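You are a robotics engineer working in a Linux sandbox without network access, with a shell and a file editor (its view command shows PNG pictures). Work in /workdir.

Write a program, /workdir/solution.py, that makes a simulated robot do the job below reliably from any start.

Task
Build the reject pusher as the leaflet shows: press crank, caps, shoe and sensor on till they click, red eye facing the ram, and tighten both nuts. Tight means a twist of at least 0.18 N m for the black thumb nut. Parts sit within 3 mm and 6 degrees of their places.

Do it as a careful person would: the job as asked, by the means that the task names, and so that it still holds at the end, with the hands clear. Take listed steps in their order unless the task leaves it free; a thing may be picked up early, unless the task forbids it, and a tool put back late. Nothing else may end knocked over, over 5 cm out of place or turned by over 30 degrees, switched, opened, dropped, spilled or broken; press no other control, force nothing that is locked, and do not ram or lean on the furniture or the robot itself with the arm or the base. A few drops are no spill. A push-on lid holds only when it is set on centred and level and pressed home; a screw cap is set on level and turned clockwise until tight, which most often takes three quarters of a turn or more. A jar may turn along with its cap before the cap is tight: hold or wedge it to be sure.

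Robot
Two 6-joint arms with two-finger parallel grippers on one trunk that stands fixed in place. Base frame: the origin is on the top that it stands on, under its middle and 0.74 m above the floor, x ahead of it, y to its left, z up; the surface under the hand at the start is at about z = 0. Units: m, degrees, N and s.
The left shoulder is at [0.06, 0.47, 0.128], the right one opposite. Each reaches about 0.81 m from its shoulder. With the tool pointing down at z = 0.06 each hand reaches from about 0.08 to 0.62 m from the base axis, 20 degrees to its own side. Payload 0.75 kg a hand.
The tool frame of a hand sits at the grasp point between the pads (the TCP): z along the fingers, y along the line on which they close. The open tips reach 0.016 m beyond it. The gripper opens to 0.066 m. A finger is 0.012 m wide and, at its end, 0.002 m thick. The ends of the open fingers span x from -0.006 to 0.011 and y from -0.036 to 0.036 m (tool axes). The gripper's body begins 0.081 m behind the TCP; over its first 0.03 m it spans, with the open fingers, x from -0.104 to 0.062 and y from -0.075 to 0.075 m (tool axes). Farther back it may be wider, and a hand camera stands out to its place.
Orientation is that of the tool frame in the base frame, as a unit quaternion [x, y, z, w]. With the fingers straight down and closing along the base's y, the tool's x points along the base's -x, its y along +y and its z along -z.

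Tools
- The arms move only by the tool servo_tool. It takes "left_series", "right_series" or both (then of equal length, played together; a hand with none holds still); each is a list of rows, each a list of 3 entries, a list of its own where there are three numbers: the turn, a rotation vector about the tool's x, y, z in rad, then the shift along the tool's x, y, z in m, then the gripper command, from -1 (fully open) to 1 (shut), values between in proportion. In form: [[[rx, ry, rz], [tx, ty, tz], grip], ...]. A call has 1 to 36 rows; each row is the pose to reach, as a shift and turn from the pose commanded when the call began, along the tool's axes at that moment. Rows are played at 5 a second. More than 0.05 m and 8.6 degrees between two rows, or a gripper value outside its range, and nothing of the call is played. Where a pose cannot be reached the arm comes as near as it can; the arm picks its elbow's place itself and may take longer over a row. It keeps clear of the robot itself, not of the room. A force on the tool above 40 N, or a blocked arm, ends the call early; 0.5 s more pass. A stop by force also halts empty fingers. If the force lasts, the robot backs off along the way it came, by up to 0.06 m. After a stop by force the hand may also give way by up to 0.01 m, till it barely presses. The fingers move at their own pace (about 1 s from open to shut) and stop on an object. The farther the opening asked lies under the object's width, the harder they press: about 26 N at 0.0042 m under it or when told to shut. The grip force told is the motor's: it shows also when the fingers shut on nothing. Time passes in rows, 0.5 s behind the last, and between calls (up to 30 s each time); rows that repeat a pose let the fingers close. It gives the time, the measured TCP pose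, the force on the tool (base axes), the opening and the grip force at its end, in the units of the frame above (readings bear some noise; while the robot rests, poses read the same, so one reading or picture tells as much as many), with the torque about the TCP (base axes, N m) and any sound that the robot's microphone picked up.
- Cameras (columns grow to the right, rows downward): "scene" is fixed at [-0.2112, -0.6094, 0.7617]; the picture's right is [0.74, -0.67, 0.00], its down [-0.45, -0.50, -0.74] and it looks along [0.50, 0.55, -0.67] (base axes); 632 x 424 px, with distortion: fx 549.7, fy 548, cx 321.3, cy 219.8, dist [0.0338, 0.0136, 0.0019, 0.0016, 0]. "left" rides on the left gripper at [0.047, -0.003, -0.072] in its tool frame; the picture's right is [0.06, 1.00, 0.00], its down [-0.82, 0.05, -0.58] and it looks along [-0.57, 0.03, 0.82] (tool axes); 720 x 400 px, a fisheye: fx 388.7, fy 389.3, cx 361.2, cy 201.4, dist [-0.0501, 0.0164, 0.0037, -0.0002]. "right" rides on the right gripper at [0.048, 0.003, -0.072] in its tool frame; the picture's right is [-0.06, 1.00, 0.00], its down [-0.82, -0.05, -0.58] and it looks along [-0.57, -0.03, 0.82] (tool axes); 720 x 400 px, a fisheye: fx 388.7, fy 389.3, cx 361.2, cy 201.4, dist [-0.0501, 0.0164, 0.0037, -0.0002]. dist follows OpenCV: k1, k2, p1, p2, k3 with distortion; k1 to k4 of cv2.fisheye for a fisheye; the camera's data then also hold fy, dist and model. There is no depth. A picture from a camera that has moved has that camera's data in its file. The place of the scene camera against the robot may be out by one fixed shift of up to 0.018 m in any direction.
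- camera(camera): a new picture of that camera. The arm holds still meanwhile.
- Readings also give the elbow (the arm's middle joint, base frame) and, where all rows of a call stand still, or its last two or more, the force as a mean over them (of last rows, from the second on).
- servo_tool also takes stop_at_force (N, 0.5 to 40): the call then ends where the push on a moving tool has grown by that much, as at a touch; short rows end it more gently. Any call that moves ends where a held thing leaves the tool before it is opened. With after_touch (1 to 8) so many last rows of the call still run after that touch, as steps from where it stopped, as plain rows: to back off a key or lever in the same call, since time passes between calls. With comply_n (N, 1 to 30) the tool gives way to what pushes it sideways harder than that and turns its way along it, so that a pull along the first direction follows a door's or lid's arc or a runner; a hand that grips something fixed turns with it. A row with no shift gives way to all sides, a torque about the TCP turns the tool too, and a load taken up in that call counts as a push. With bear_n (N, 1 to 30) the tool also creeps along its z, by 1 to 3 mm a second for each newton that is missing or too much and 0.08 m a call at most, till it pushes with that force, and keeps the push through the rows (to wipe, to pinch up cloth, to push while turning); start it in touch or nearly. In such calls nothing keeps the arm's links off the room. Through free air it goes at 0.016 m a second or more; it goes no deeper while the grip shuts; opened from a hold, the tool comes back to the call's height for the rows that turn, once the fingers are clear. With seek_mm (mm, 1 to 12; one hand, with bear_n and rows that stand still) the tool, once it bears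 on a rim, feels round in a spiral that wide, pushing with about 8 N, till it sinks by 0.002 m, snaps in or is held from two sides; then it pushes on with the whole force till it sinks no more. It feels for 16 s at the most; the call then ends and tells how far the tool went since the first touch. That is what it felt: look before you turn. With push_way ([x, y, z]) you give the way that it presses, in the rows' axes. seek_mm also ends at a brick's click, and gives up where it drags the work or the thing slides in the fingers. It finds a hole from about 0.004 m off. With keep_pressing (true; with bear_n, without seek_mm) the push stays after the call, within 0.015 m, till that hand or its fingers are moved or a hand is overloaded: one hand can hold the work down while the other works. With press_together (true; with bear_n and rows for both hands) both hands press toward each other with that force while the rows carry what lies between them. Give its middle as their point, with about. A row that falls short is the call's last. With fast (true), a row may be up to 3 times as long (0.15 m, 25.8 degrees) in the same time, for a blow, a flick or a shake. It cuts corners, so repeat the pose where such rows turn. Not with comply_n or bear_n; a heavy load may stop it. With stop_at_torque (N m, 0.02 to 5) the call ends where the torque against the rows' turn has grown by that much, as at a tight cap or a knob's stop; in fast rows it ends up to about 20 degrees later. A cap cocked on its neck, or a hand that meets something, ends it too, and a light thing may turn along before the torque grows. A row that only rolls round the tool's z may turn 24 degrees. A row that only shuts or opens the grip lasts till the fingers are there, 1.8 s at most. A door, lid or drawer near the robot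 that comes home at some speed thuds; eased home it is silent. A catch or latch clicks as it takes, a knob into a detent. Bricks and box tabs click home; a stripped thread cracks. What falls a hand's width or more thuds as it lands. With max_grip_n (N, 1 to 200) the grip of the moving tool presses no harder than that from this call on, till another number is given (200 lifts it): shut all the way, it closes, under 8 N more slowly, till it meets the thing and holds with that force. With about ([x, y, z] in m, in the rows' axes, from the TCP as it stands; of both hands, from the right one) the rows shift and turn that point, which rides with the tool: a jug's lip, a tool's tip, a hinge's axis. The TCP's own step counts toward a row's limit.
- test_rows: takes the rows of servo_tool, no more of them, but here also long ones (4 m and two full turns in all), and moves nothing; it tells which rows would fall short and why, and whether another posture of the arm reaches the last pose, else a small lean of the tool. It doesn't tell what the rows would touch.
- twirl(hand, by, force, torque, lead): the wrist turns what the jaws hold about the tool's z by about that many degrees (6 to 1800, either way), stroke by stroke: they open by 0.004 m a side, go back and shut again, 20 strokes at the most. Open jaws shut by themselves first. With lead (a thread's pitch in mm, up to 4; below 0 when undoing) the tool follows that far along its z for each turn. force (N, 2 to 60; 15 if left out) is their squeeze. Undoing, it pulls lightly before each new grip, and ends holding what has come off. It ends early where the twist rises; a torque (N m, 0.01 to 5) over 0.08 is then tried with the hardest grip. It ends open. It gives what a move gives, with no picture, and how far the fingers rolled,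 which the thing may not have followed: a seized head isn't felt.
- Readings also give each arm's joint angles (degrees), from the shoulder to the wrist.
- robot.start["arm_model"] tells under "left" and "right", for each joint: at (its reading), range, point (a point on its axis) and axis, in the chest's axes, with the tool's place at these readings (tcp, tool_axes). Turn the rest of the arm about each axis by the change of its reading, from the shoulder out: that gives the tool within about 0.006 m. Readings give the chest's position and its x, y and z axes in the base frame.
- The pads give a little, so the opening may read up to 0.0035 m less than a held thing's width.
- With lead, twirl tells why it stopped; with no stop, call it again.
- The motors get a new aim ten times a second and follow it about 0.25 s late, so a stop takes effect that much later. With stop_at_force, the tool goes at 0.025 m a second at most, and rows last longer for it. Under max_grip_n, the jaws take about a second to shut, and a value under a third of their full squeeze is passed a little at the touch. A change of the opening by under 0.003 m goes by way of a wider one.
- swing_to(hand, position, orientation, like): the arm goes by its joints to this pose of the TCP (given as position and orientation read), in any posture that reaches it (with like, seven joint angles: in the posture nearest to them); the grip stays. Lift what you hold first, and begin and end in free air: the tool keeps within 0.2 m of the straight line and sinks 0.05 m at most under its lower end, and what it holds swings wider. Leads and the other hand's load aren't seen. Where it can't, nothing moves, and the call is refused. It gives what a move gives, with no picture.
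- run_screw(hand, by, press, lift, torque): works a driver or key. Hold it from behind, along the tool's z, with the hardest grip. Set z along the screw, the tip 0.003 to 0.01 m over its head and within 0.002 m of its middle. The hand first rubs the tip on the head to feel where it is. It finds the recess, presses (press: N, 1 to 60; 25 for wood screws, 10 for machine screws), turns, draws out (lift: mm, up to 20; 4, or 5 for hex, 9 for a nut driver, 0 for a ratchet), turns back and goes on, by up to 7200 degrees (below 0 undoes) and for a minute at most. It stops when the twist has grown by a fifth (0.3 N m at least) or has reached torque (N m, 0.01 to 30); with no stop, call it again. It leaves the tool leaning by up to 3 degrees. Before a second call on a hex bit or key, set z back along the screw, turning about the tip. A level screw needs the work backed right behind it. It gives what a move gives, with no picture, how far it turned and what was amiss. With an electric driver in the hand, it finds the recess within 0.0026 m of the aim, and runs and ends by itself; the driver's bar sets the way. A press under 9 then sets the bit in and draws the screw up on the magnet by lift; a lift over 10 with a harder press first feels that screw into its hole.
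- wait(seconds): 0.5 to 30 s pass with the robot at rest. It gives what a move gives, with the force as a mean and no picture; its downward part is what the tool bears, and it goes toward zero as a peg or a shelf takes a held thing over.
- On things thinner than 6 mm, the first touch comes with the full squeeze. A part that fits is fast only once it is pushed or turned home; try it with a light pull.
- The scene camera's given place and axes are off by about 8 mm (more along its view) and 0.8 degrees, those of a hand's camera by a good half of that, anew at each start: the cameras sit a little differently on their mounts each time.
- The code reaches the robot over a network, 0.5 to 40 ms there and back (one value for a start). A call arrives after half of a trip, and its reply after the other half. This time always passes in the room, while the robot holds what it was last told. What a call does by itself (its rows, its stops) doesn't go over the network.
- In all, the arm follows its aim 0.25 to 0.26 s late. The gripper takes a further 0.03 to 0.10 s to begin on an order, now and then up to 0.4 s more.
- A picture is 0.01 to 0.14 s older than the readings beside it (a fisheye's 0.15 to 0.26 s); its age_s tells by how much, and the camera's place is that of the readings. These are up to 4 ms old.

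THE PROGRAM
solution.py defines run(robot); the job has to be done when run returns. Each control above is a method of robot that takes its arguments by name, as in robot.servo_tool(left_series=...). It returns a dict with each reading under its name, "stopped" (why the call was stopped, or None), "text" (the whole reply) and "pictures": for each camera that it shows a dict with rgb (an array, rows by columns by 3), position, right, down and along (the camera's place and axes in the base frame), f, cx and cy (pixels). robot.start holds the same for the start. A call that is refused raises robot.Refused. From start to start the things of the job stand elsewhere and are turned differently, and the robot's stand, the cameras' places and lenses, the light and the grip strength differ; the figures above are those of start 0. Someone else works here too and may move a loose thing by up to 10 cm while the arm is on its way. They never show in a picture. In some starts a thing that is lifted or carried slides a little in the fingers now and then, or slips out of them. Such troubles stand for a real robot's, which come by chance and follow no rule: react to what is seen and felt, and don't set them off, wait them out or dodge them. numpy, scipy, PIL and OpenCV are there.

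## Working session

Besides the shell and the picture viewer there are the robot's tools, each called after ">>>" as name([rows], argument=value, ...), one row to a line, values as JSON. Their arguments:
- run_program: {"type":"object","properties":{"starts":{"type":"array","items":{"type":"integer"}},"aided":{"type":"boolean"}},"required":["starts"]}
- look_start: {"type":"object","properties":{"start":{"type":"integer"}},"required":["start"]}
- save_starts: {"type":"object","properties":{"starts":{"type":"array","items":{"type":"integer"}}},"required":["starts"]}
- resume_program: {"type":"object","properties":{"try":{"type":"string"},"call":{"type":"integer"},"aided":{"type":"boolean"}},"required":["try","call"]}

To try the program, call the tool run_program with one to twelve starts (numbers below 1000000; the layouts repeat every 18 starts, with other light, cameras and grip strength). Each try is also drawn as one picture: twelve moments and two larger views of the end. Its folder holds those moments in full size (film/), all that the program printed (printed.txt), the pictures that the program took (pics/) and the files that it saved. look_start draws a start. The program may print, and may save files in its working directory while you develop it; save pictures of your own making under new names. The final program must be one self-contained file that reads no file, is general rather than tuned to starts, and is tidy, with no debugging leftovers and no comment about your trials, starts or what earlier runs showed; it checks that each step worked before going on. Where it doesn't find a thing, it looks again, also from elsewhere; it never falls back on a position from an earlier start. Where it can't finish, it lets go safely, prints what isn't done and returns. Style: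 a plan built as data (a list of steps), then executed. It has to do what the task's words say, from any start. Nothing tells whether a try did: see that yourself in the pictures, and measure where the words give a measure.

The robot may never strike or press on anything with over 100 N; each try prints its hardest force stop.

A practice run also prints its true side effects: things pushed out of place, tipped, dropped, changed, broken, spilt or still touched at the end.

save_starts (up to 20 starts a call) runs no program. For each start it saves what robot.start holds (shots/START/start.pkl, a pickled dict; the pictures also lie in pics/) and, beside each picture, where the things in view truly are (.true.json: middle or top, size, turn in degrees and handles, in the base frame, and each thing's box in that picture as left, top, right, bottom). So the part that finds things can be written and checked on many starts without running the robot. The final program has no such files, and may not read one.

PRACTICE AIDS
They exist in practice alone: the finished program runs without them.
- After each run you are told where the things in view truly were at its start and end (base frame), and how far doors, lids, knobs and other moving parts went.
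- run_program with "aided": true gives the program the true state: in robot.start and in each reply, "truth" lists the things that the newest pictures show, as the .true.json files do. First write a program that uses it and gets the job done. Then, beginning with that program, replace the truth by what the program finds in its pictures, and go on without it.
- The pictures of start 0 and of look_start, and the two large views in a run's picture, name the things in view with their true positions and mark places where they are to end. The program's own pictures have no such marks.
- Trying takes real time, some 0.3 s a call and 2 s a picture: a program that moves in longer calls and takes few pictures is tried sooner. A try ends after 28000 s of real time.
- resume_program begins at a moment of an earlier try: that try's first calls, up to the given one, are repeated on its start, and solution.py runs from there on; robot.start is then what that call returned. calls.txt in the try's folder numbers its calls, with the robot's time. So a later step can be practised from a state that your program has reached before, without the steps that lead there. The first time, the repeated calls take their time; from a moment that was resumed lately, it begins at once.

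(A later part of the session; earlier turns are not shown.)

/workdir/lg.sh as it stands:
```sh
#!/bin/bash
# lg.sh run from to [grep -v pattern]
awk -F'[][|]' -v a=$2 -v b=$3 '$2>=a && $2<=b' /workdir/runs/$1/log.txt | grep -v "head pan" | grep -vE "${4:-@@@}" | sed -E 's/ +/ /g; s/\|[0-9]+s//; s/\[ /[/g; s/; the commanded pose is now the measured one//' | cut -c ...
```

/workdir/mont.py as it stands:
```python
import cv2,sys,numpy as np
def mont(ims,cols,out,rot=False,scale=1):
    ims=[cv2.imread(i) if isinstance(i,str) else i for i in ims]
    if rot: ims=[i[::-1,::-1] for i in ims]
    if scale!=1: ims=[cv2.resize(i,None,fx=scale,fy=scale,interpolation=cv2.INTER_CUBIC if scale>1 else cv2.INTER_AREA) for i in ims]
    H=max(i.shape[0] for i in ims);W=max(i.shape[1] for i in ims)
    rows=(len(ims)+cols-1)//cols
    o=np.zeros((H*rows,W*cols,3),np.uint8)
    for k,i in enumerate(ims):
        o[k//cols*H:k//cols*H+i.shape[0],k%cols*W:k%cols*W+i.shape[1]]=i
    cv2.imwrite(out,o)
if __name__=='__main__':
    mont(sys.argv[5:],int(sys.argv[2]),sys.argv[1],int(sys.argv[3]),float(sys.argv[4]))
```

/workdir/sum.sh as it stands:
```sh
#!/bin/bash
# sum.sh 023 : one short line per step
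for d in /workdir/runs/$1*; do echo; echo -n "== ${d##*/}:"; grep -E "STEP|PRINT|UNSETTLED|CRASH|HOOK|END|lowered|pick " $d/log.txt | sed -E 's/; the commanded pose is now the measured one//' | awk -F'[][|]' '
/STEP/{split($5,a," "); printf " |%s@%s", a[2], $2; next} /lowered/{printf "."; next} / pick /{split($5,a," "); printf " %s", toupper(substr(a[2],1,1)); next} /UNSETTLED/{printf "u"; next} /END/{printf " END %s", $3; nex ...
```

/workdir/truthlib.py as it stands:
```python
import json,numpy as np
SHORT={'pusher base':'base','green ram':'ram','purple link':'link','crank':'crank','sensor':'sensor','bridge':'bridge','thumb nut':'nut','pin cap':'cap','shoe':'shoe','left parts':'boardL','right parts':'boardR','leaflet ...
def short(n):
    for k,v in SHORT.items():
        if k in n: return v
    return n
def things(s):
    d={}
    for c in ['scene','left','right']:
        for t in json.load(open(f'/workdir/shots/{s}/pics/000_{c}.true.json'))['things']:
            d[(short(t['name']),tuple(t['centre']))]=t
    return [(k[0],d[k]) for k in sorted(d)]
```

```bash
cd /workdir && cat src/70_bench.py src/80_work.py
```

```text
# ---------------------------------------------------------------- knowing the bench

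# Where the left hand looks round from (x, y), and its headings there; the right one mirrors it.
LOOKOUTS = {(0.34, 0.39): (-60, 15), (0.28, 0.20): (100, 60, 15, -30, -85, -140, -175, -210), (0.18, 0.15): (-195, -50)}


@dataclass(eq=False)
class Loose:
    """Where a loose part was last seen."""
    shape: Shape
    at: np.ndarray


class Bench:
    """The arms, and what they have seen of the things on the table."""

    def __init__(self, robot):
        self.arms = [Arm(robot, 'left'), Arm(robot, 'right')]
        self.stand = [(MAST, pose())] + [(ARM_FOOT, shift(arm.shoulder * [1, 1, 0])) for arm in self.arms]
        self.leaflet, self.boards, self.base = [], [], None
        self.loose, self.mistaken = [], []
        self.mounted = ()     # the names of the parts that sit in their places
        self.threaded = None  # the nut that is on its stud but not yet tight
        self.free_run = 0.0   # how far that nut may still be spun without care
        self.stale = True     # whether the table has to be looked over
        self.surveys = 0

    def assembly(self, but=None):
        if self.base is None:
            return []
        parts = [part for part in (*map(PARTS.get, self.mounted), self.threaded) if part not in (None, but)]
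        return [(BASE, self.base), (MOTOR, self.base)] + [(part.shape, self.base @ part.seat) for part in parts]

    def things(self, but=None):
        return self.assembly(but) + [(item.shape, item.at) for item in self.loose if item is not but]

    def room(self, but=None, graze=0.0):
        return Room(self.stand + self.leaflet + self.boards + self.things(but), graze)

    def nearest_arm(self, point):
        return min(self.arms, key=lambda arm: norm(point - arm.shoulder))

    def park(self, arm):
        if norm(arm.tool[:3, 3] - arm.home[:3, 3]) > 0.06:
            arm.follow(way_through(arm, self.room(), arm.home))

    def go(self, arm, goal):
        """Takes a hand to a pose, with the other one out of its way."""
        self.park(self.arms[arm is self.arms[0]])
        arm.follow(way_through(arm, self.room(), goal))

    def shoot(self, arm, tool):
        """A picture from a pose, with its arm and that arm's joint readings."""
        self.go(arm, tool)
        view = arm.look()
        view.block(arm.carried)
        return arm, arm.joints, view

    def look_round(self):
        """Pictures of the whole table, from other places than the time before."""
        height, aside = ((0.25, 0), (0.22, -20), (0.27, 15))[self.surveys % 3]
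        self.surveys += 1
        return [self.shoot(arm, shift([x, y * arm.sign, height]) @ turn(Z * (yaw + aside) * arm.sign * DEG) @ DOWN)
                for arm in self.arms for (x, y), yaws in LOOKOUTS.items() for yaw in yaws]

    def look_at(self, arm, point, distance, count):
        return [self.shoot(arm, tool) for tool in viewpoints(arm, self.room(), point, distance, count)]

    def calibrate(self, shots):
        """Finds the joint offsets and the base's pose with which all pictures of the base agree."""
        sights = []
        for arm, joints, view in shots:
            if share_shown(BASE, self.base, view) > 0.45 and (found := sight_base(BASE, self.base, view)).score > 0.42:
                spread = np.linalg.inv(found.firmness / 9 + leeway(9, 50)) + np.linalg.inv(leeway(0.15, 0.5))
                weights = np.linalg.cholesky(np.linalg.inv(spread)).T
                sights.append((arm, joints, arm.mount @ inverse(view.place) @ found.at, weights))
        if any(sum(sight[0] is arm for sight in sights) < 2 for arm in self.arms):
            raise Setback('the base was seen too seldom')

        def unpack(values):
            return dict(zip(self.arms, values[3:].reshape(2, 6))), self.base @ twist([0, 0, *values[:3], 0])

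        def misses(values):
            offsets, base = unpack(values)
            return np.concatenate([values[3:] / (3 * DEG)] + [
                weights @ untwist(inverse(base) @ arm.forward(joints + offsets[arm]) @ seen)
                for arm, joints, seen, weights in sights])

        start = np.r_[0, 0, 0, self.arms[0].offsets, self.arms[1].offsets]
        offsets, self.base = unpack(least_squares(misses, start, loss='soft_l1', x_scale=0.03, ftol=1e-5).x)
        for arm, joints, view in shots:
            arm.offsets = offsets[arm]
            view.place = arm.forward(joints + arm.offsets) @ arm.mount

    def search(self, shape, views, count):
        """The likeliest poses of so many things of a shape: on the table, or else on the base."""
        over_base = self.base[:2, 3] + [[-0.16], [0.16]]
        found, chosen = [], []
        for area, floor in ((TABLE, 0.004), (over_base, 0.02), (over_base, 0.05)):
            places = spots(shape, views, 16 if area is TABLE else 4, area=area, floor=floor)
            for rests, spot in (*product(([Z], shape.rests), places[:count + 3]), *product([[Z]], places[count + 3:])):
                result = identify(shape, spot[:3, 3], views, 12, self.things(), heading(spot[:3, 0]), rests)
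                middle = carry(result.at, shape.middle)
                result.score *= 0.6 ** sum(item.shape is shape and norm(carry(item.at, shape.middle) - middle) < 0.02
                                           for item in self.mistaken)
                found.append((result.score, middle, result.at))
                chosen = []
                for score, middle, at in sorted(found, key=lambda item: -item[0]):
                    if score > 0.25 and all(norm(middle - other) > 1.3 * shape.radius for _, other, _ in chosen):
                        chosen.append((score, middle, at))
                weakest = chosen[count - 1][0] if len(chosen) >= count else 0
                if weakest > 0.62:
                    break
            if weakest > 0.5:
                break
        return [at for _, _, at in chosen[:count]]

    def take_stock(self, views):
        """Finds the boards and the parts that still lie loose."""
        for view in views:
            view.block(self.stand + self.leaflet + self.assembly()[2:])
        self.loose = []
        self.boards = [(BOARD, on_table(at)) for at in self.search(BOARD, views, 2)]
        wanted = Counter(part.shape for part in PARTS.values())
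        wanted -= Counter(shape for shape, _ in self.assembly() + self.arms[0].carried + self.arms[1].carried)
        for shape, count in wanted.items():
            self.loose += [Loose(shape, at) for at in self.search(shape, views, count)]

    def survey(self, calibrate=False):
        shots = self.look_round()
        self.base = find_base(built(self.mounted), [view for *_, view in shots])
        if calibrate:
            self.calibrate(shots)
        self.leaflet = [find_leaflet([view for *_, view in shots])]
        for arm in self.arms[::-1]:
            shots += self.look_at(arm, carry(self.base, 0.035 * Z), 0.2, 4)
        if calibrate:
            self.calibrate(shots)
        self.take_stock([view for *_, view in shots])
        self.stale = False

    def inspect(self, item):
        """Looks at a loose part from near by, to learn just how it and its neighbours lie."""
        shape = item.shape
        middle = carry(item.at, shape.middle)
        foot = np.r_[middle[:2], max(carry(item.at, shape.points)[:, 2].min(), 0)]
        arm = self.nearest_arm(middle)
        views = [view for *_, view in self.look_at(arm, middle, 0.135 + 0.6 * shape.radius, 3)]
        near = [(other, at) for other, at in self.things(item) if norm(at[:3, 3] - middle) < other.radius + 0.12]
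        found = identify(shape, foot, views, 30, near, heading(item.at[:3, 0]))
        if found.score < 0.4:
            self.mistaken.append(item)
            raise Lost('it is not where it was seen')
        item.at = found.at
        for other in self.loose:
            if other is not item and norm(other.at[:3, 3] - middle) < other.shape.radius + 0.08:
                found = fit(other.shape, other.at, views, leeway(1, 3), 16, [(shape, item.at)])
                if found.score > 0.5 and found.share > 0.3:
                    other.at = found.at

    def sight_load(self, arm):
        """Takes a picture, and mends the pose of what the hand holds."""
        view = arm.look()
        for shape, at in arm.carried:
            slid = leeway([0.5, 2.5, 0.5], [1.2, 0.5, 1.2], arm.load[1])
            tipped = [arm.tool @ turned(arm.load[1], Y * angle * DEG, PAD) for angle in (-8, -4, 4, 8)]
            found = refit(shape, at, view, leeway(0.25, 0.5), 24, if_moved=slid, guesses=tipped)
            if found.score < 0.2:
                raise Setback('it cannot be made out in the hand')
            arm.load = shape, inverse(arm.tool) @ found.at
        return view

    def mend_base(self, view, in_the_way):
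        found = refit(built(self.mounted), self.base, view, leeway(0.3, 3), 45, in_the_way + [(MOTOR, self.base)])
        if found.score < 0.36:
            raise Lost('the base is not where it was seen')
        self.base = found.at

    def sight(self, arm):
        """Takes a picture, and mends the poses of the load and the base."""
        view = self.sight_load(arm)
        self.mend_base(view, arm.carried)

    def measure(self, arm, part):
        """Looks from two sides at a part on or just over its seat. Gives its fit in the base's frame."""
        point = carry(self.base @ part.seat, part.shape.middle)
        views = [view for *_, view in self.look_at(arm, point, 0.14 + 0.6 * part.shape.radius, 2)]
        for view in views:
            self.mend_base(view, [(part.shape, self.base @ part.seat)])
            view.place = inverse(self.base) @ view.place
        guesses = [shift(Z * height) @ part.seat @ turn(Z * yaw * DEG)
                   for height in np.arange(0, part.entry, 4 * MM) for yaw in {0, 180} - set(part.twins[1:])]
        return max((fit(part.shape, at, views, leeway(1, 3), 12, [(built(self.mounted), pose())]) for at in guesses),
                   key=lambda found: found.score * (1 if part.twins[1:] else 1 + marked(part.shape, found.at, views)))


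# ---------------------------------------------------------------- handling parts

PECKS = [0 * Z] + [carry(turn(Z * angle * DEG), radius * MM * X)
                   for radius, angles in ((0, (0,)), (1.2, (0, 180, 90, 270)), (2.2, (45, 225, 135, 315)))
                   for angle in angles]
FREE_RUN = 5.4 * 360 * DEG  # a nut spins freely for somewhat more than this
TIGHT = 0.24                # N m beyond friction; more than is asked, as the readings are rough
TWIST_RATE = 0.018 / DEG    # N m per radian by which the twist of a seated nut may grow


def pick_up(bench, item, move):
    arm, grip, shape, at = move.arm, move.grip, item.shape, item.at
    bench.go(arm, at @ drawn_back(shape, grip, 0.025))
    for span in (36, 14):
        found = refit(shape, at, arm.look(), leeway([0.05, 0.05, 1], [3, 3, 0.15], at), span, bench.things(item))
        if found.score < 0.25 or norm(found.at[:3, 3] - item.at[:3, 3]) > 0.015:
            raise Setback('it has moved')
        at = found.at
        if abs(arm.gap - move.opening) > 1.5 * MM:
            arm.set_fingers(move.opening)
        arm.settle(at @ drawn_back(shape, grip, 6 * MM), 1.2 * MM)
    if not arm.settle(at @ grip.at, 0.7 * MM):
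        raise Setback('the fingers did not get round it')
    held = inverse(arm.tool) @ at
    arm.set_fingers(0)
    if not -4.5 * MM < arm.gap - grip.width < 2.5 * MM:
        raise Setback('the fingers missed it')
    pinched = held @ grip.at @ shift(PAD)
    arm.load = shape, shift(-Y * pinched[1, 3]) @ turned(held, swing(pinched[:3, 1], Y), pinched[:3, 3])
    bench.loose.remove(item)
    arm.glide(shift(0.024 * Z) @ arm.tool)
    bench.sight_load(arm)


def let_go(arm, by=8 * MM):
    """Opens the fingers by that much, draws them back from what they held, and opens them fully."""
    shape, held = arm.load
    points = carry(held, shape.points)
    arm.set_fingers(arm.gap + by)
    arm.load = None
    arm.glide(arm.tool @ shift(Z * (points[:, 2].min(where=np.abs(points[:, 0]) < 0.022, initial=0) - 0.05)))
    arm.set_fingers(OPEN)


def set_down(bench, arm, target):
    shape, held = arm.load
    tool = target @ inverse(held)
    bench.go(arm, shift(0.022 * Z) @ tool)
    arm.settle(shift(6 * MM * Z) @ tool, 2 * MM)
    arm.lower(shift(-4 * MM * Z) @ tool)
    bench.loose.append(Loose(shape, level(target, carry(target, shape.middle))))
    let_go(arm, 0.02)


def choose_move(bench, part, item, shunned):
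    """The move that takes a loose part to its seat, or else to a spot where it is easier to take."""
    taker = bench.nearest_arm((bench.base @ part.seat)[:3, 3])
    for graze in (0, 2 * MM):
        room = bench.room(item, graze)
        takes = ways_to_take(bench.arms, room, part, item.at, shunned)
        move = way_to_seat(takes, room, part, bench.base, taker)
        for up in [up for up in part.shape.rests if up[2] > 0.99 or abs(up[2]) < 0.01]:
            move = move or way_to_spot(takes, room, part, up, taker, item.at[:3, 3])
        if move:
            return move
    raise Lost('no hand can get at it')


def fetch(bench, part, tried):
    """Gets the part into a hand that can mount it, by way of a better spot where need be.

    Grips tried before are shunned, and those used now are added to them.
    """
    goal, shunned = (bench.base @ part.seat)[:3, 3], tuple(tried)
    items = [item for item in bench.loose if item.shape is part.shape]
    if not items:
        raise Lost('it was not found')
    item = min(items, key=lambda item: norm(item.at[:3, 3] - goal))
    for _ in range(6):
        bench.inspect(item)
        move = choose_move(bench, part, item, shunned)
        tried.append(move.grip)
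        pick_up(bench, item, move)
        if move.seat is not None:
            return move
        set_down(bench, move.arm, move.target)
        item = bench.loose[-1]
    raise Setback('it could not be set upright within reach')


def over(bench, move, offset):
    """The tool's pose that holds the part at an offset from its seat."""
    return bench.base @ shift(offset) @ move.seat @ inverse(move.arm.load[1])


def line_up(bench, part, move, height):
    """Brings the held part to a height over its seat, till a new picture changes nothing."""
    arm = move.arm
    for _ in range(4):
        goal, holes = over(bench, move, height * Z), carry(arm.load[1], np.array(part.holes) * MM)
        arm.settle(goal, 0.6 * MM, holes)
        bench.sight(arm)
        if np.abs(carry(over(bench, move, height * Z), holes) - carry(goal, holes))[:, :2].max() < 0.5 * MM:
            break


def put_on(bench, part, move):
    """Lines the held part up over its seat by sight and lowers it, feeling for the way in.

    A nut goes on so short a way that, in doubt, the height of its stud is felt too.
    """
    arm, pecks, stud_top = move.arm, list(PECKS), 0
    if part.turns:
        pecks.insert(1, 4.5 * MM * (move.seat @ move.grip.at)[:3, 1])
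    bench.go(arm, over(bench, move, max(CRUISE - part.seat[2, 3], part.entry + 0.02) * Z))
    bench.sight(arm)
    for aside in pecks:
        line_up(bench, part, move, part.entry + 5 * MM)
        arm.settle(over(bench, move, aside + (part.entry + 3 * MM) * Z), 0.5 * MM,
                   carry(arm.load[1], np.array(part.holes) * MM))
        arm.lower(over(bench, move, aside - 2 * MM * Z))
        height, rim = arm.tool[2, 3], over(bench, move, part.entry * Z)[2, 3]
        stud_top = max(stud_top, height, rim)
        if arm.clicked or height < (stud_top - 2 * MM if part.turns else rim - 0.45 * part.entry):
            return
        arm.glide(shift(4 * MM * Z) @ arm.tool, free=False)
    raise Setback('it would not go on')


def centre_ram(bench):
    """Shifts the ram along its slide by closing the fingers where its pin belongs, unless that is covered."""
    arm = bench.nearest_arm(bench.base[:3, 3])
    for _, move in ways_to_take([arm], bench.room(PARTS['ram']), RAM_PIN, bench.base @ RAM_PIN.seat)[:1]:
        tools = [RAM_PIN.seat @ at for at in (drawn_back(RAM, move.grip, 0.02), move.grip.at)]
        bench.go(arm, bench.base @ tools[0])
        arm.set_fingers(move.opening)
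        for within in (1 * MM, 0.4 * MM):
            bench.mend_base(arm.look(), [(RAM, bench.base @ RAM_PIN.seat)] * ('ram' not in bench.mounted))
            arm.settle(bench.base @ tools[1], within)
        arm.set_fingers(0)
        pinched = abs(arm.gap - move.grip.width) < 4 * MM
        arm.set_fingers(move.opening)
        arm.glide(bench.base @ tools[0])
        arm.set_fingers(OPEN)
        if not pinched:
            raise Setback("the fingers missed the ram's pin")
    return arm


def confirm(bench, part, arm):
    """Makes sure by sight that a part sits on its seat."""
    found = bench.measure(arm, part)
    if found.score < 0.33:
        raise Lost('it does not show in its place')
    miss = untwist(inverse(part.seat) @ found.at)
    if max(norm(miss[3:5]), miss[5]) > 3 * MM or norm(miss[:2 if len(part.twins) > 2 else 3]) > 5 * DEG:
        if part is not bench.threaded:
            bench.loose.append(Loose(part.shape, bench.base @ found.at))
        raise Setback('it does not sit right')


def roll_range(bench, arm, opening):
    """Between which angles the last joint can turn the hand where it is."""
    room, joints = Room(bench.stand + bench.leaflet), arm.joints + arm.offsets
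    barred = [angle for angle in np.arange(-165, 166, 5) * DEG
              if not room.fits(arm.forward(np.r_[joints[:5], angle]), opening, 6 * MM)]
    return (max([angle for angle in barred if angle < joints[5]], default=-165 * DEG) + 5 * DEG,
            min([angle for angle in barred if angle >= joints[5]], default=165 * DEG) - 5 * DEG)


def screw_down(bench, part, arm):
    """Turns a nut on its stud stroke by stroke: fast through its free run, then step by step till it is tight."""
    def hold(angle, lift=0.0):
        upright = bench.base @ part.seat @ shift((22.5 * MM + lift) * Z) @ DOWN
        return arm.forward(np.r_[arm.solve(upright)[:5], angle])

    opening, twists = 36 * MM, [0.06] * 3
    arm.release(opening)
    if not arm.load:
        bench.go(arm, max((hold(angle * DEG, 0.03) for angle in range(-150, 151, 50)),
                          key=lambda tool: bench.room().gap(PALM, tool)))
    arm.load = None
    first, last = roll_range(bench, arm, opening)
    for _ in range(int(12 * 360 * DEG / max(last - first, 90 * DEG))):
        arm.roll(first - arm.command[5])
        bench.mend_base(arm.look(), bench.assembly()[-1:])
        if not arm.settle(hold(first), 0.8 * MM, [0 * Z]):
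            raise Setback('the fingers did not get round it')
        arm.set_fingers(0)
        if arm.gap < 20 * MM:
            bench.threaded = None
            raise Lost('it fell off its stud')
        if spin := min(bench.free_run, last - first):
            bench.free_run -= spin
            arm.push(3)
            arm.roll(spin, stop_at_torque=0.25)
        while not bench.free_run and arm.command[5] < last - 10 * DEG and arm.gap > 22 * MM:
            enough = TIGHT + min(np.median(twists), 0.09)
            arm.roll(np.clip((enough - twists[-1]) / TWIST_RATE, 4 * DEG, 13 * DEG))
            twists.append(arm.reading('torque')[2])
            if np.mean(sorted(twists)[-3:]) > enough:
                arm.release(opening)
                arm.glide(shift(0.03 * Z) @ arm.tool)
                arm.set_fingers(OPEN)
                return
        arm.release(opening)
    raise Setback('it did not get tight')


def free_hands(bench):
    """Draws the hands back to their homes after a setback."""
    for arm in sorted(bench.arms, key=lambda arm: arm.tool[2, 3]):
        if arm.load:
            arm.set_fingers(0)
            if arm.gap < 4 * MM:
                arm.load, bench.stale = None, True
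        elif arm.grip == 1:
            arm.release(arm.gap + 0.01)
        if arm.tool[2, 3] < 0.12:
            arm.glide(shift(0.03 * Z) @ arm.tool if arm.load else arm.tool @ shift(-0.03 * Z), free=False)
        bench.park(arm)
        arm.reset(arm.home)
        if not arm.load:
            arm.set_fingers(OPEN)


def unload(bench):
    """Sets down what the hands still hold."""
    for arm in [arm for arm in bench.arms if arm.load]:
        shape, held = arm.load
        part = next(part for part in PARTS.values() if part.shape is shape)
        takes = [(0, Move(arm, Grip(inverse(held) @ shift(-3 * MM * Z), arm.gap, 0, True, 0), OPEN))]
        moves = (way_to_spot(takes, bench.room(), part, up, arm, arm.tool[:3, 3]) for up in shape.rests)
        if not (move := next(filter(None, moves), None)):
            raise Lost('there is no spot to set it down')
        set_down(bench, arm, move.target)
```

```bash
cd /workdir && cat src/90_plan.py src/45_find.py devlib.py
```

```text
# ---------------------------------------------------------------- the steps

def get_ready(bench, _part, _tried):
    for arm in bench.arms:
        arm.find_camera()
        arm.reset(arm.home)
    bench.survey(calibrate=True)


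def press_on(bench, part, tried):
    move = fetch(bench, part, tried)
    arm = move.arm
    put_on(bench, part, move)
    for force in (12, 18, 18, 24):
        if not arm.clicked:
            arm.push(force)
    if not arm.clicked:
        raise Setback('it did not click')
    let_go(arm)
    confirm(bench, part, arm)
    if not arm.clicked:
        bench.loose.append(Loose(part.shape, bench.base @ part.seat))
        raise Setback('it popped loose')


def lay_on(bench, part, tried):
    move = fetch(bench, part, tried)
    put_on(bench, part, move)
    let_go(move.arm)
    confirm(bench, part, move.arm)


def lay_in_slide(bench, part, tried):
    move = fetch(bench, part, tried)
    put_on(bench, part, move)
    let_go(move.arm)
    confirm(bench, part, centre_ram(bench))


def lay_on_pins(bench, part, tried):
    centre_ram(bench)
    lay_on(bench, part, tried)


def screw_on(bench, part, tried):
    if part is bench.threaded:
        arm = bench.nearest_arm((bench.base @ part.seat)[:3, 3])
    else:
        move = fetch(bench, part, tried)
        put_on(bench, part, move)
        arm, bench.threaded, bench.free_run = move.arm, part, FREE_RUN
    screw_down(bench, part, arm)
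    confirm(bench, part, arm)
    bench.threaded = None


PLAN = [
    (get_ready, 'survey'),
    (press_on, 'sensor'),
    (press_on, 'crank'),
    (lay_in_slide, 'ram'),
    (lay_on, 'bridge'),
    (screw_on, 'first nut'),
    (screw_on, 'second nut'),
    (lay_on_pins, 'link'),
    (press_on, 'crank cap'),
    (press_on, 'ram cap'),
    (press_on, 'shoe'),
]
TRIES = 6


def attempt(robot, bench, action, name):
    """Does a step, again after each setback. Tells whether it got done."""
    part, tried = PARTS.get(name), []
    for count in range(TRIES):
        try:
            if count:
                free_hands(bench)
            if part and bench.stale:
                bench.survey()
            unload(bench)
            action(bench, part, tried)
        except (Setback, robot.Refused) as setback:
            print(f'{name}: {setback}')
            bench.stale |= isinstance(setback, Lost)
        else:
            bench.mounted += (name,) if part else ()
            return True
    return False


def stand_clear(robot, bench, troubled):
    """Leaves both hands empty and away from the work."""
    for count in range(3):
        try:
            if troubled or count:
                free_hands(bench)
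            unload(bench)
            for arm in bench.arms:
                bench.park(arm)
            return
        except (Setback, robot.Refused) as setback:
            print(f'standing clear: {setback}')


def run(robot):
    bench, steps = Bench(robot), list(PLAN)
    while steps and attempt(robot, bench, *steps[0]):
        steps.pop(0)
    stand_clear(robot, bench, troubled=bool(steps))
    if steps:
        print('Not done:', ', '.join(name for _, name in steps))
# ---------------------------------------------------------------- finding things on the table

TABLE = np.array([[-0.07, -0.56], [0.62, 0.58]])
PROPPED = [unit(Z + 0.2 * side) for side in (X, Y, -X, -Y)]  # what points up in a part that lies half on a board


def spots(shape, views, count, slop=3 * MM, area=TABLE, floor=4 * MM):
    """The upright poses at which the views together show the shape's upper outline best."""
    prism = shape.prisms[0]
    cell = max(2.5 * MM, slop / 3)
    grid = np.dstack(np.meshgrid(*[np.arange(*span, cell) for span in area.T], indexing='ij'))
    grid = np.dstack([grid, np.full(grid.shape[:2], floor + min(prism.high - 2, 18) * MM)]).astype(np.float32)
    ways = circle(0, 0, 1, 12).astype(np.float32)
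    met, seen = np.zeros((*grid.shape[:2], len(ways)), np.float32), np.full(grid.shape[:2], 0.5, np.float32)
    spread = cv2.getStructuringElement(cv2.MORPH_ELLIPSE, (2 * round(slop / cell) + 1,) * 2)
    for view in views:
        pixels = view.project(grid)
        shown = view.shows(pixels) * ramp(norm(grid - view.place[:3, 3], axis=2), 0.7, 0.45).astype(np.float32)
        slope = np.dstack(np.gradient(likeness(view.colours(pixels), prism.paint)))
        slope /= norm(slope, axis=2, keepdims=True) + 0.1
        met += cv2.dilate(np.maximum(-slope @ ways.T - 0.15, 0) * shown[..., None], spread)
        seen += shown
    met = cv2.GaussianBlur(met / seen[..., None], (0, 0), slop / cell / 2)
    met = np.tanh((met - 0.5 * met.mean(2, keepdims=True)) / 0.2)
    rim = np.flatnonzero((shape.owners == 0) & (np.abs(shape.ways[:, 2]) < 0.5) & ~shape.rims)
    rim = rim[::len(rim) // 48 + 1]
    pad = int(shape.radius / cell) + 2
    rows, columns = seen.shape
    met = np.pad(met.transpose(2, 0, 1), ((0, 0), (pad, pad), (pad, pad)))
    best, yaws, found = np.full(seen.shape, -np.inf), np.zeros(seen.shape), []
    for yaw in np.linspace(0, 2 * np.pi, int(np.clip(shape.radius / MM * 1.2, 16, 90)), endpoint=False):
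        cells = np.rint(carry(turn(Z * yaw), shape.points[rim])[:, :2] / cell).astype(int) + pad
        facings = (carry(turn(Z * yaw), shape.first[rim])[:, :2] @ ways.T).argmax(1)
        score = sum(met[way, row:row + rows, column:column + columns] for (row, column), way in zip(cells, facings))
        best, yaws = np.maximum(best, score), np.where(score > best, yaw, yaws)
    for _ in range(count):
        peak = np.unravel_index(best.argmax(), best.shape)
        found.append(shift([*grid[peak][:2], floor]) @ turn(Z * yaws[peak]))
        best[norm(grid - grid[peak], axis=2) < shape.radius + 4 * MM] = -np.inf
    return found


def on_table(at):
    return shift(at[:3, 3] * [1, 1, 0]) @ turn(Z * heading(at[:3, 0]))


def share_shown(shape, at, view):
    return view.shows(view.project(carry(at, shape.points[::10]))).mean()


def sight_base(shape, at, view):
    """The base in a view whose own place may be out by some centimetres."""
    guesses = [shift(Z * height * MM) @ turned(at, Z * angle * DEG)
               for angle, height in product(range(-10, 11, 5), (-12, 0, 12))]
    return hunt(shape, guesses, view, 60, leeway(5, 20))


def find_base(shape, views):
    best = Fit(None, 0.35)
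    for spot, angle in product(spots(BASE, views, 3, 15 * MM), (0, np.pi)):
        at = turned(spot, Z * angle)
        views = sorted(views, key=lambda view: norm(view.place[:3, 3] - at[:3, 3]) - share_shown(BASE, at, view))
        for view in views[:3]:
            found = sight_base(shape, at, view)
            if found.share > 0.5 and found.score > best.score:
                best = found
    if best.at is None:
        raise Lost('the base was not found')
    return on_table(best.at)


def crossings(first, second, pixels, other_pixels):
    """Where the rays of matched pixels of two views meet, for those that do."""
    a, b = first.rays(pixels) @ first.place[:3, :3].T, second.rays(other_pixels) @ second.place[:3, :3].T
    apart, across = second.place[:3, 3] - first.place[:3, 3], np.cross(a, b)
    depth = np.sum(np.cross(apart, b) * across, 1) / (np.sum(across ** 2, 1) + 1e-12)
    meet = (np.abs(unit(across) @ apart) < 2 * MM) & (norm(across, axis=1) > 0.12)
    return (first.place[:3, 3] + a * depth[:, None])[meet]


def find_leaflet(views):
    """The leaning leaflet as a solid, from points of its print that several views share."""
    sift, features, points = cv2.SIFT_create(contrastThreshold=0.015, sigma=1.2), [], [np.zeros((0, 3))]
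    for view in views:
        if view.place[0, 2] > 0:
            keys, looks = sift.detectAndCompute(view.rgb, (~view.blocked).astype(np.uint8))
            if len(keys) > 10:
                features.append((view, np.array([key.pt for key in keys]), looks))
    for (first, pixels, looks), (second, other_pixels, other_looks) in combinations(features, 2):
        pairs = np.array([(a.queryIdx, a.trainIdx) for a, b in cv2.BFMatcher().knnMatch(looks, other_looks, k=2)
                          if a.distance < 0.75 * b.distance], int).reshape(-1, 2)
        points.append(crossings(first, second, pixels[pairs[:, 0]], other_pixels[pairs[:, 1]]))
    points = np.vstack(points)
    points = points[(points[:, 2] > 0.02) & (points[:, 0] > 0.3) & (norm(points, axis=1) < 0.8)]
    high = points[:, 2] > 0.07
    if high.sum() < 20:
        raise Lost('the leaflet was not found')
    faces = []
    for yaw in np.arange(-45, 46) * DEG:
        ahead, aside, height = carry(turn(-Z * yaw), points).T
        foot = ahead - height * np.tan(27 * DEG)
        middle = np.median(foot[high])
        faces.append((aside[np.abs(foot - middle) < 4 * MM], middle, yaw))
    aside, ahead, yaw = max(faces, key=lambda face: len(face[0]))
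    right, left = np.sort(aside)[[1, -2]]
    unseen = max(0.4 - (left - right), 0)
    return leaflet(436 + unseen / MM), turn(Z * yaw) @ shift([ahead, (left + right) / 2, 0])


def triangulate(shape, guess, views, span, others):
    """Shifts a guessed pose to where its outline sits best in all views. Gives how well, and the pose."""
    middle = carry(guess, shape.middle)
    scores, poses = zip(*[slide(shape, guess, view, span, others) for view in views])
    moves = np.array([carry(at, shape.middle) - middle for at in poses])
    rays = unit(middle + moves - [view.place[:3, 3] for view in views])
    across = np.eye(3) - rays[:, :, None] * rays[:, None]
    move = np.linalg.solve(np.einsum('v,vij->ij', scores, across) + 0.002 * np.eye(3),
                           np.einsum('v,vij,vj->i', scores, across, moves))
    misses = norm(np.einsum('vij,vj->vi', across, moves - move), axis=1)
    return np.mean(scores / (1 + (misses / (6 * MM)) ** 2)), shift(move) @ guess


def level(at, about):
    """The pose with its most upright axis set truly upright."""
    axis = at[:3, np.abs(at[2, :3]).argmax()]
    return turned(at, swing(axis * np.sign(axis[2]), Z), about)


def identify(shape, foot, views, span, others=(), yaw=0.0, rests=None):
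    """How the shape lies near a point, as the three nearest views of that point show it."""
    views = [view for view in views if view.shows(view.project(foot + ring(circle(0, 0, 0.004, 4), 0.006))).all()]
    views = sorted(views, key=lambda view: -norm(view.place[:3, 3] - foot))[-3:]
    others = [(other, at) for other, at in others if other.gap(carry(inverse(at), [foot])) < shape.radius + 0.07]
    if not views:
        return Fit(shift(foot))

    def rated(result):
        upright = ramp(result.at[2, 2], 0.8, 0.95)
        sunk = ramp(carry(result.at, shape.points)[:, 2].min(), -6 * MM, -14 * MM)
        core = carry(result.at, 0.6 * shape.points[::20] + 0.4 * shape.middle)
        inside = ramp(sum(np.mean(other.gap(carry(inverse(at), core)) < 0) for other, at in others), 0.05, 0.4)
        result.score *= ((0.7 + 0.6 * marked(shape, result.at, views)) * (0.9 + 0.1 * upright)
                         * (1 - 0.5 * max(sunk, inside)))
        return result

    def best_of(guesses):
        return max((rated(fit(shape, at, views, leeway(8, 8), 8, others)) for at in guesses),
                   key=lambda result: result.score)

    found = []
    for up in rests or [*shape.rests, *PROPPED]:
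        tries = [triangulate(shape, shape.laid(up, yaw + angle, foot), views, span, others)
                 for angle in np.arange(0, 360, 15 if shape.radius < 0.045 else 10) * DEG]
        found += sorted((rated(Fit(at, score)) for score, at in tries), key=lambda result: -result.score)[:3]
    best = best_of(guess.at for guess in found)
    if not rests and len(shape.prisms[0].outline) > 12:  # a round body says little about its turn
        best = best_of(best.at @ turn(Z * angle * DEG) for angle in ALL_ROUND)
    flat = level(best.at, carry(best.at, shape.middle))
    flat = rated(fit(shape, flat, views, leeway([0.02, 0.02, 8], 8, flat), 6, others))
    return flat if flat.score > best.score - 0.02 else best


# ---- dev helpers
import pickle, time, sys, traceback
cv2.setNumThreads(1); import resource
LOG=open('log.txt','w'); REC=[]; DEV={'calls':0,'t':0,'truth':{}}
np.set_printoptions(precision=1,suppress=True,linewidth=220)
def say(*a,**k): LOG.write(f"[{DEV['calls']}|{DEV['t']:.0f}s|p{len(REC)-1}] "+' '.join(map(str,a))+'\n'); LOG.flush()
def print(*a): say('PRINT',*a)
def extra(r): return [l[:150] for l in r['text'].split('\n') if l and not l.startswith(('left_','right_','chest','time_s','hardest press','stops so far','head pan')) and 'joints allow' not in l]
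def six(T): return untwist(T)*np.r_[[1/DEG]*3,[1000]*3]
MOT=[]
def save(): pickle.dump(REC,open('log.pkl','wb')); pickle.dump(MOT,open('mot.pkl','wb'))
def sname(sh): return next((k for k,v in globals().items() if v is sh),'BASE' if sh.paint=='plate' else '?')
def hook(owner,name,after=None,before=None):
    f=getattr(owner,name) if owner else globals()[name]
    def g(*a,**k):
        def safe(h,*a,**k):
            try: h and h(*a,**k)
            except Exception: say('HOOK',traceback.format_exc()[-200:])
        safe(before,*a,**k)
        r=f(*a,**k)
        safe(after,r,*a,**k)
        return r
    g.__name__=name
    setattr(owner,name,g) if owner else globals().__setitem__(name,g)
class Spy:
    def __init__(s,r): s.r=r; s.start=r.start; s.Refused=r.Refused
    def __getattr__(s,n):
        def f(**k):
            DEV['calls']+=1; r=getattr(s.r,n)(**k); DEV['t']=r.get('time_s') or DEV['t']
            if n=='camera': DEV['pic']=(DEV['calls'],k['camera'],{a:b for a,b in r['pictures'][k['camera']].items() if a!='rgb'},r.get('truth'))
            elif extra(r): say('  ~',*set(extra(r)))
            return r
        return f
def _look(v,a):
    c,side,pic,truth=DEV['pic']; v.idx=len(REC)
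    tag=[f.name for f in traceback.extract_stack() if f.name in('look_round','survey','inspect','pick_up','set_down','put_on','confirm','centre_ram','screw_down')]
    REC.append(dict(call=c,side=side,pic=pic,truth=truth,gains=a.gains,place=v.place,tool=a.tool,gap=a.gap,joints=a.joints,tag=tag[-1] if tag else '',fits=[]))
hook(Arm,'look',_look)
def _pre(a,path,free=True): DEV['aim']=(np.array(path[-1])-a.offsets,free,len(path))
hook(Arm,'follow',None,_pre)
def _play0(a,commands,**k): DEV['before']=(a.joints,a.command,DEV['t'])
def _play(r,a,commands,**k):
    MOT.append(dict(call=DEV['calls'],side=a.side,q0=DEV['before'][0],c0=DEV['before'][1],dt=DEV['t']-DEV['before'][2],cmds=np.array(commands),q=a.joints,aim=DEV.pop('aim',None),slack=a.slack.copy(),sag=a.sag.copy(),F=a.reading('wrist_force'),T=a.reading('torque'),load=a.load and sname(a.load[0]),who=[f.name for f in traceback.extract_stack() if f.name!='g'][-5:-1]))
hook(Arm,'play',_play,_play0)
def solids(o): return [(sname(s),at) for s,at in o]
def _meas(f,b,a,part):
    for r in REC[-2:]: r['fits'].append((sname(part.shape),r['fits'][0][1]@f.at,f.score,None,[]))
    say('  SEAT',part.name,f'score {f.score:.2f} n{f.count}',six(inverse(part.seat)@f.at),'clicked',a.clicked)
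hook(Bench,'measure',_meas)
def _refit(f,shape,at,view,firm,span,others=(),**k):
    REC[view.idx]['fits'].append((sname(shape),f.at,f.score,at,solids(others))); say('    refit',sname(shape),f'{f.score:.2f} n{f.count}',six(inverse(at)@f.at))
hook(None,'refit',_refit)
def _ident(f,shape,foot,views,span,others=(),yaw=0,rests=None):
    if sys._getframe(3).f_code.co_name=='search': return
    for v in views: REC[v.idx]['fits'].append((sname(shape),f.at,f.score,None,solids(others)))
    if views: REC[views[-1].idx]['ident']=(sname(shape),foot,[v.idx for v in views],solids(others),yaw)
    say('  identify',sname(shape),f'{f.score:.2f} marks {marked(shape,f.at,views):.2f} tilt {between(f.at[:3,2],Z)/DEG:.0f} yaw {heading(f.at[:3,0])/DEG:.0f}',carry(f.at,shape.middle)*1000,f'foot {carry(f.at,shape.points)[:,2].min()*1000:.1f}',len(views))
hook(None,'identify',_ident)
def _cal(r,b,shots):
    for a,j,v in shots: REC[v.idx]['place']=v.place; REC[v.idx]['tool']=v.place@inverse(a.mount)
    say('cal',*[a.offsets/DEG for a in b.arms],six(b.base)[2:5])
hook(Bench,'calibrate',_cal)
hook(Bench,'take_stock',lambda r,b,v: say('stock',*[f'{sname(i.shape)}{(carry(i.at,i.shape.middle)*1000).round().astype(int)}' for i in b.loose],len(b.boards),'boards; base',six(b.base)[2:5]))
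hook(None,'pick_up',lambda r,b,i,m: say('  held',six(m.arm.load[1]@m.grip.at),'gap',m.arm.gap,m.arm.reading('gripper_force')),
     lambda b,i,m: say(' pick',m.arm.side,f'w{m.grip.width*1000:.0f} open{m.opening*1000:.0f} lean{m.grip.lean/DEG:.0f} cost{m.grip.cost:.1f}','q',m.arm.solve(i.at@m.grip.at)/DEG,'->','seat' if m.seat is not None else m.target[:3,3]*1000,m.arm.solve(m.target@m.grip.at)/DEG))
hook(Arm,'lower',lambda r,a,g: say('  lowered; left',(a.tool[:3,3]-g[:3,3])*1000,'F',a.reading('wrist_force')),lambda a,g: say('  lower from',(a.tool[:3,3]-g[:3,3])*1000))
hook(Arm,'push',lambda r,a,F: F and say('  push',F,f'z {a.tool[2,3]*1000:.1f}',a.reading('wrist_force')))
hook(Arm,'roll',lambda r,a,by,**k: a.grip>.9 and say('    roll',f'{by/DEG:.0f} to {a.joints[5]/DEG:.0f}',a.tool[:3,3]*1000,a.reading('wrist_force'),a.reading('torque')[2],a.gap))
hook(Arm,'settle',lambda r,a,g,w,*k: r or say('    UNSETTLED',six(inverse(g)@a.tool)))
def _state(robot,bench,action,name):
    say('STEP',name,f'cpu {time.process_time():.0f} rss {resource.getrusage(0).ru_maxrss>>10}',time.strftime('%H:%M:%S')); save()
    st=dict(arms=[{k:v for k,v in a.__dict__.items() if k not in('robot','reply','load')} for a in bench.arms],base=bench.base,mounted=bench.mounted,boards=[at for s,at in bench.boards],
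            leaflet=[(s.most[1]*2000,at) for s,at in bench.leaflet],loose=[(sname(i.shape),i.at) for i in bench.loose],name=name,replies=[{k:v for k,v in a.reply.items() if k not in('pictures','truth')} for a in bench.arms])
    pickle.dump(st,open(f"state_{DEV['calls']}.pkl",'wb'))
hook(None,'attempt',None,_state)
hook(None,'free_hands',None,lambda b:(say('free_hands'),save()))
RESUME=None
def _init(r,b,robot):
    if RESUME:
        st=pickle.loads(bytes.fromhex(RESUME))
        for a,d,rep in zip(b.arms,st['arms'],st['replies']): a.__dict__.update(d); a.reply=rep
        b.stale=False; b.base,b.mounted,b.boards=st['base'],tuple(st['mounted']),[(BOARD,at) for at in st['boards']]
        b.leaflet=[(leaflet(w),at) for w,at in st['leaflet']]; b.loose=[Loose(globals()[n],at) for n,at in st['loose']]
        del PLAN[:[s[1] for s in PLAN].index(st['name'])]
hook(Bench,'__init__',_init)
_run=run
def run(robot):
    try: _run(Spy(robot))
    except Exception: say('CRASH',traceback.format_exc()[-900:])
    say('END',f'cpu {time.process_time():.0f}'); save()
hook(Arm,'shies',lambda r,a,t,g: r and DEV.__setitem__('shy',DEV.get('shy',0)+1))
hook(None,'ways_to_take',lambda r,*a: DEV.get('shy') and say('  shied',DEV.pop('shy'),'left',len(r)))
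```

```bash
cd /workdir && ./sum.sh 025 | cut -c1-400
```

```text
== 025_start36: |survey@0 |sensor@70 L. |crank@107 L. |ram@139 R. |bridge@194 R. |first@239 R... |second@388 R. |link@509 L. |crank@562 R. |ram@598 R.
      !![736 p141] PRINT ram cap: the right arm fell short . R.. |shoe@800 R. END 1369s
== 025_start40: |survey@0 |sensor@71 L. |crank@115 L
      !![155 p46] PRINT crank: it has moved 
      !![168 p49] PRINT crank: it is not where it was seen  L. |ram@278 L. |bridge@336 R. |first@380 R... |second@523 R. |link@641 L. |crank@693 R. |ram@737 R. |shoe@779 R. END 1527s
== 025_start41: |survey@0 |sensor@70 L. |crank@103 L. |ram@306 L. |bridge@362 R. |first@403 R. R. R. R. R. R.
      !![559 p109] PRINT first nut: it could not be set upright within reach  R. R. R. R. R. R.
      !![724 p145] PRINT first nut: it could not be set upright within reach  R. R. R. R. R. R.
      !![896 p181] PRINT first nut: it could not be set upright within reach  R. R. R. R. R. R.
      !![1059 p217] PRINT first nut: it could not be set upright within reach  R. R. R. R. R. R.
      !![1227 p253] PRINT first nut: it could not be set upright within reach 
      !![1233 p253] PRINT Not done: first nut, second nut, link, crank cap, ram cap, shoe  END 2148s
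== 025_start42: |survey@0 |sensor@70 L. L. L. |crank@158 L
      !![174 p58] PRINT crank: stopped in row 6 (left hand): the held thing left the tool  L. |ram@305 L. |bridge@357 R. |first@398 R. |second@517 R
      !![526 p143] PRINT second nut: it has moved 
      !![539 p146] PRINT second nut: it is not where it was seen  R. |link@725 L. |crank@773 R. |ram@814 R. |shoe@1003 R. END 1757s
== 025_start44: |survey@0 |sensor@71 L. |crank@116 L. |ram@156 L. R. |bridge@246 R. |first@284 R... |second@419 R. |link@539 L. |crank@593 R. |ram@635 R. |shoe@675 R. END 1310s
== 025_start45: |survey@0 |sensor@70 L......
      !![159 p44] PRINT sensor: it did not click . L. |crank@209 L. |ram@246 L. |bridge@327 R. |first@398 R. L. |second@546 R. L... |link@843 L. |crank@890 R
      !![910 p155] PRINT crank cap: the right arm fell short . R. |ram@962 R. |shoe@1009 R. END 1589s
== 025_start46: |survey@0 |sensor@70 L. |crank@104 L. |ram@142 L. |bridge@191 R. |first@231 R... |second@375 R. |link@493 L. |crank@540 R. |ram@578 R. |shoe@807 R. END 1190s
== 025_start47: |survey@0 |sensor@70 L. |crank@138 L. |ram@174 L. |bridge@222 R. |first@268 R... |second@418 R. |link@548 L. |crank@598 R. |ram@640 R. |shoe@678 R.. END 1230s
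== 025_start51: |survey@0 |sensor@71 L. |crank@123 L. |ram@167
      !![173 p55] PRINT ram: it is not where it was seen  L. R. |bridge@325 R. |first@365 R... |second@587 R. |link@711 L. |crank@765 R. |ram@811 R. |shoe@851 R. END 1506s
== 025_start52: |survey@0 |sensor@71 L. R. |crank@137 L. R. |ram@425 L. |bridge@479 R. |first@518 L. |second@668 R. L... |link@945 L. |crank@996 R. |ram@1029 Ru
      !![1050 p160] PRINT ram cap: the fingers did not get round it  Ru
      !![1077 p165] PRINT ram cap: the fingers did not get round it  Ru
      !![1105 p170] PRINT ram cap: the fingers did not get round it  Ru
      !![1136 p175] PRINT ram cap: the fingers did not get round it  Ru
      !![1167 p180] PRINT ram cap: the fingers did not get round it 
      !![1173 p180] PRINT Not done: ram cap, shoe  END 1574s
```

```bash
cd /workdir && ./lg.sh 025_start41 395 470 | head -70; cat stock.py; cat dev.py | head -60
```

```text
[396|p71] lowered; left [0.1 0.6 2.7] F [-4.9, -8.3, 6.7]
[403|p73] refit BASE 0.64 n766 [-0.1 -0.1 -0.1 0.3 0.2 0.1]
[403|p73] refit BASE 0.72 n761 [0.3 -0. -0. -0.1 0.6 -0.9]
[403|p73] SEAT bridge score 0.71 n633 [-0. 1.2 0.5 -0.7 1. 0.4] clicked False
[403|p73] STEP first nut cpu 69 rss 221 07:56:33
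[409|p76] identify NUT 0.87 marks 0.50 tilt 0 yaw 139 [468.7 -229.5 5.6] foot -2.0 3
[409|p76] pick right w26 open46 lean15 cost0.0 q [33.6 24.4 98.9 -10.6 44.2 36.7] -> [460. -225. 0.] [33.3 22.7 101.2 -6.4 41.9 21.1]
[411|p77] refit NUT 0.88 n163 [-0. 0. -0.2 -0.2 -0.1 0. ]
[414|p78] refit NUT 0.84 n163 [-0. 0. -0.1 -0.2 -0.2 0.1]
[419|p79] refit NUT 0.85 n112 [-0.1 0.1 -0. 0.4 0.5 0.3]
[419|p79] held [-0. -0.3 0. 1.2 -0.1 -0.8] gap 0.0248 33.4
[421|p79] lower from [0.8 1.4 10.2]
[426|p79] lowered; left [1.9 0.8 2.5] F [5.0, 3.4, 9.1]
[435|p82] identify NUT 0.91 marks 0.50 tilt 0 yaw -148 [461.7 -224.2 5.8] foot -1.8 3
[435|p82] pick right w26 open46 lean15 cost0.0 q [34.8 24. 99.4 -11.5 44.5 40.1] -> [460. -225. 0.] [35. 23.6 99.7 -11.7 44.7 40.9]
[437|p83] refit NUT 0.91 n156 [0. 0. -0.2 -0.3 0.1 0. ]
[441|p84] refit NUT 0.85 n156 [0. 0. -0.1 -0.1 0.3 0.1]
[448|p85] refit NUT 0.87 n107 [0.1 0.1 0. -0.2 0.2 0.9]
[448|p85] held [-0. -0.2 -0. 0.2 -0. -1.3] gap 0.024 32.8
[450|p85] lower from [-1. 0.1 10. ]
[454|p85] lowered; left [0.6 0.5 3. ] F [-7.1, -4.2, 7.3]
[463|p88] identify NUT 0.90 marks 0.50 tilt 0 yaw -58 [461.1 -224.7 6.1] foot -1.5 3
[463|p88] pick right w26 open46 lean15 cost0.0 q [34.8 23.8 99.6 -11.5 44.4 40. ] -> [460. -225. 0.] [35. 23.6 99.7 -11.7 44.7 40.9]
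[465|p89] refit NUT 0.92 n156 [0. -0. 0. -0.2 0.1 0. ]
[468|p90] refit NUT 0.87 n156 [0. -0. -0. 0.1 -0.1 0.1]
# offline take_stock on the recorded survey of a run
from rec import *
import dev
from truthlib import short,things
def bench_of(name,n=32):
    R=Run(name); s=int(name.split('start')[1]); b=Bench(Fake(pickle.load(open('shots/0/start.pkl','rb'))))
    st=pickle.load(open(sorted(glob.glob(R.dir+'/state_*.pkl'),key=lambda f:int(f.split('_')[-1][:-4]))[1],'rb'))
    for a,d in zip(b.arms,st['arms']): a.__dict__.update(d)
    b.base=st['base']; b.leaflet=[(leaflet(w),at) for w,at in st['leaflet']]
    return R,b,[R.view(i) for i in range(n)],s
NAME={v:k for k,v in vars(dev).items() if isinstance(v,Shape)}
if __name__=='__main__':
  _id=dev.identify; C=[]
  def ident(shape,foot,*a):
      f=_id(shape,foot,*a); C.append((NAME[shape],f.score,carry(f.at,shape.middle),between(f.at[:3,2],Z)/DEG)); return f
  dev.identify=ident
  for d in sorted(sum([glob.glob('runs/'+p) for p in sys.argv[1].split(',')],[])):
    R,b,V,s=bench_of(d[5:]); C.clear(); t0=time.time(); b.take_stock(V); T=things(s%18)+things(s%18+18); line=f'{d[5:]} {time.time()-t0:.0f}s'
    def near(n,m): return min(((norm((t['centre']-m)[:2]),t) for k,t in T if k.startswith(n.lower())),key=lambda x:x[0])
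    for it in b.loose:
        n=NAME[it.shape]; m=carry(it.at,it.shape.middle); e,t=near(n,m); sc=[c for c in C if np.allclose(c[2],m)][0]
        line+=f' | {n[:3]} {sc[1]:.2f}'+(f' ERR{e*1000:.0f}' if e>.012 else '')+(f' t{sc[3]:.0f}/{t["tilt"]}' if abs(sc[3]-t['tilt'])>8 else '')
    print(line,'| false:',[(c[0][:3],round(float(c[1]),2)) for c in C if near(c[0],c[2])[0]>.02 and c[1]>.35])
    if len(sys.argv)>2: [print(c[0],f'{c[1]:.2f}',c[2]*1000,f'{c[3]:.0f}') for c in C if c[0]==sys.argv[2]]
import glob,pickle,time,json,sys
for f in sorted(glob.glob('/workdir/src/[0-9]*.py')): exec(compile(open(f).read(),f,'exec'))
from mont import mont
np.set_printoptions(precision=2,suppress=True,linewidth=200)
def draw(view,items,scale=2,crop=None,gain=1,others=()):
    im=cv2.resize(np.clip(view.rgb*gain,0,255).astype(np.uint8)[:,:,::-1],None,fx=scale,fy=scale,interpolation=cv2.INTER_CUBIC)
    for k,(shape,at) in enumerate(items):
        t=Trace(shape,at,view,list(others)+[i for j,i in enumerate(items) if j!=k])
        for p,o in zip(t.pixels,t.outline):
            q=tuple(int(round(v)) for v in (p+.5)*scale-.5)
            cv2.circle(im,q,1 if scale>=2 else 0,(0,255,255) if o else (255,255,0),-1)
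    if crop is not None:
        x0,y0,x1,y1=[int(c*scale) for c in crop]; im=im[max(0,y0):y1,max(0,x0):x1]
    return im
def six(T): return untwist(T)*np.r_[[1/DEG]*3,[1000]*3]
def refine(build,par,free,views,poses,rounds=4,reach=6,sig=1.5):
    par=dict(par); p0=dict(par)
    for it in range(rounds):
        sh=build(**par); alt=[build(**{**par,k:par[k]+1e-4}) for k in free]
        idx={tuple(p):i for i,p in enumerate(sh.points)}
        D=np.stack([(a.points-sh.points)/1e-4 for a in alt],2)
        H=np.eye(len(free))/sig**2; g=np.array([p0[k]-par[k] for k in free])/sig**2; sc=[]
        for i,v in enumerate(views):
            f=fit(sh,poses[i],[v],leeway(10,30),5); poses[i]=f.at; sc.append(f.score)
            if f.score<0.2: continue
            t=Trace(sh,f.at,v).search(reach); m,w,J=t.compare(f.at,max(1.2,reach*0.7**(it+1)))
            Jp=np.einsum('nk,nkp->np',J[:,3:],D[t.chosen])
            A=J.T*w@J+leeway(10,30);B=J.T*w@Jp;K=np.linalg.solve(A,B)
            H+=Jp.T*w@Jp-B.T@K; g+=Jp.T*w@m-K.T@(J.T*w@m)
        d=np.linalg.solve(H,g)
        for k,x in zip(free,d): par[k]+=x
    print('scores',np.array(sc)); sd=np.sqrt(np.diag(np.linalg.inv(H)))
    print(', '.join(f'{k}={par[k]:.2f}({s:.2f})' for k,s in zip(free,sd)))
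    return par
class Fake:
    def __init__(s,start): s.start=start
```

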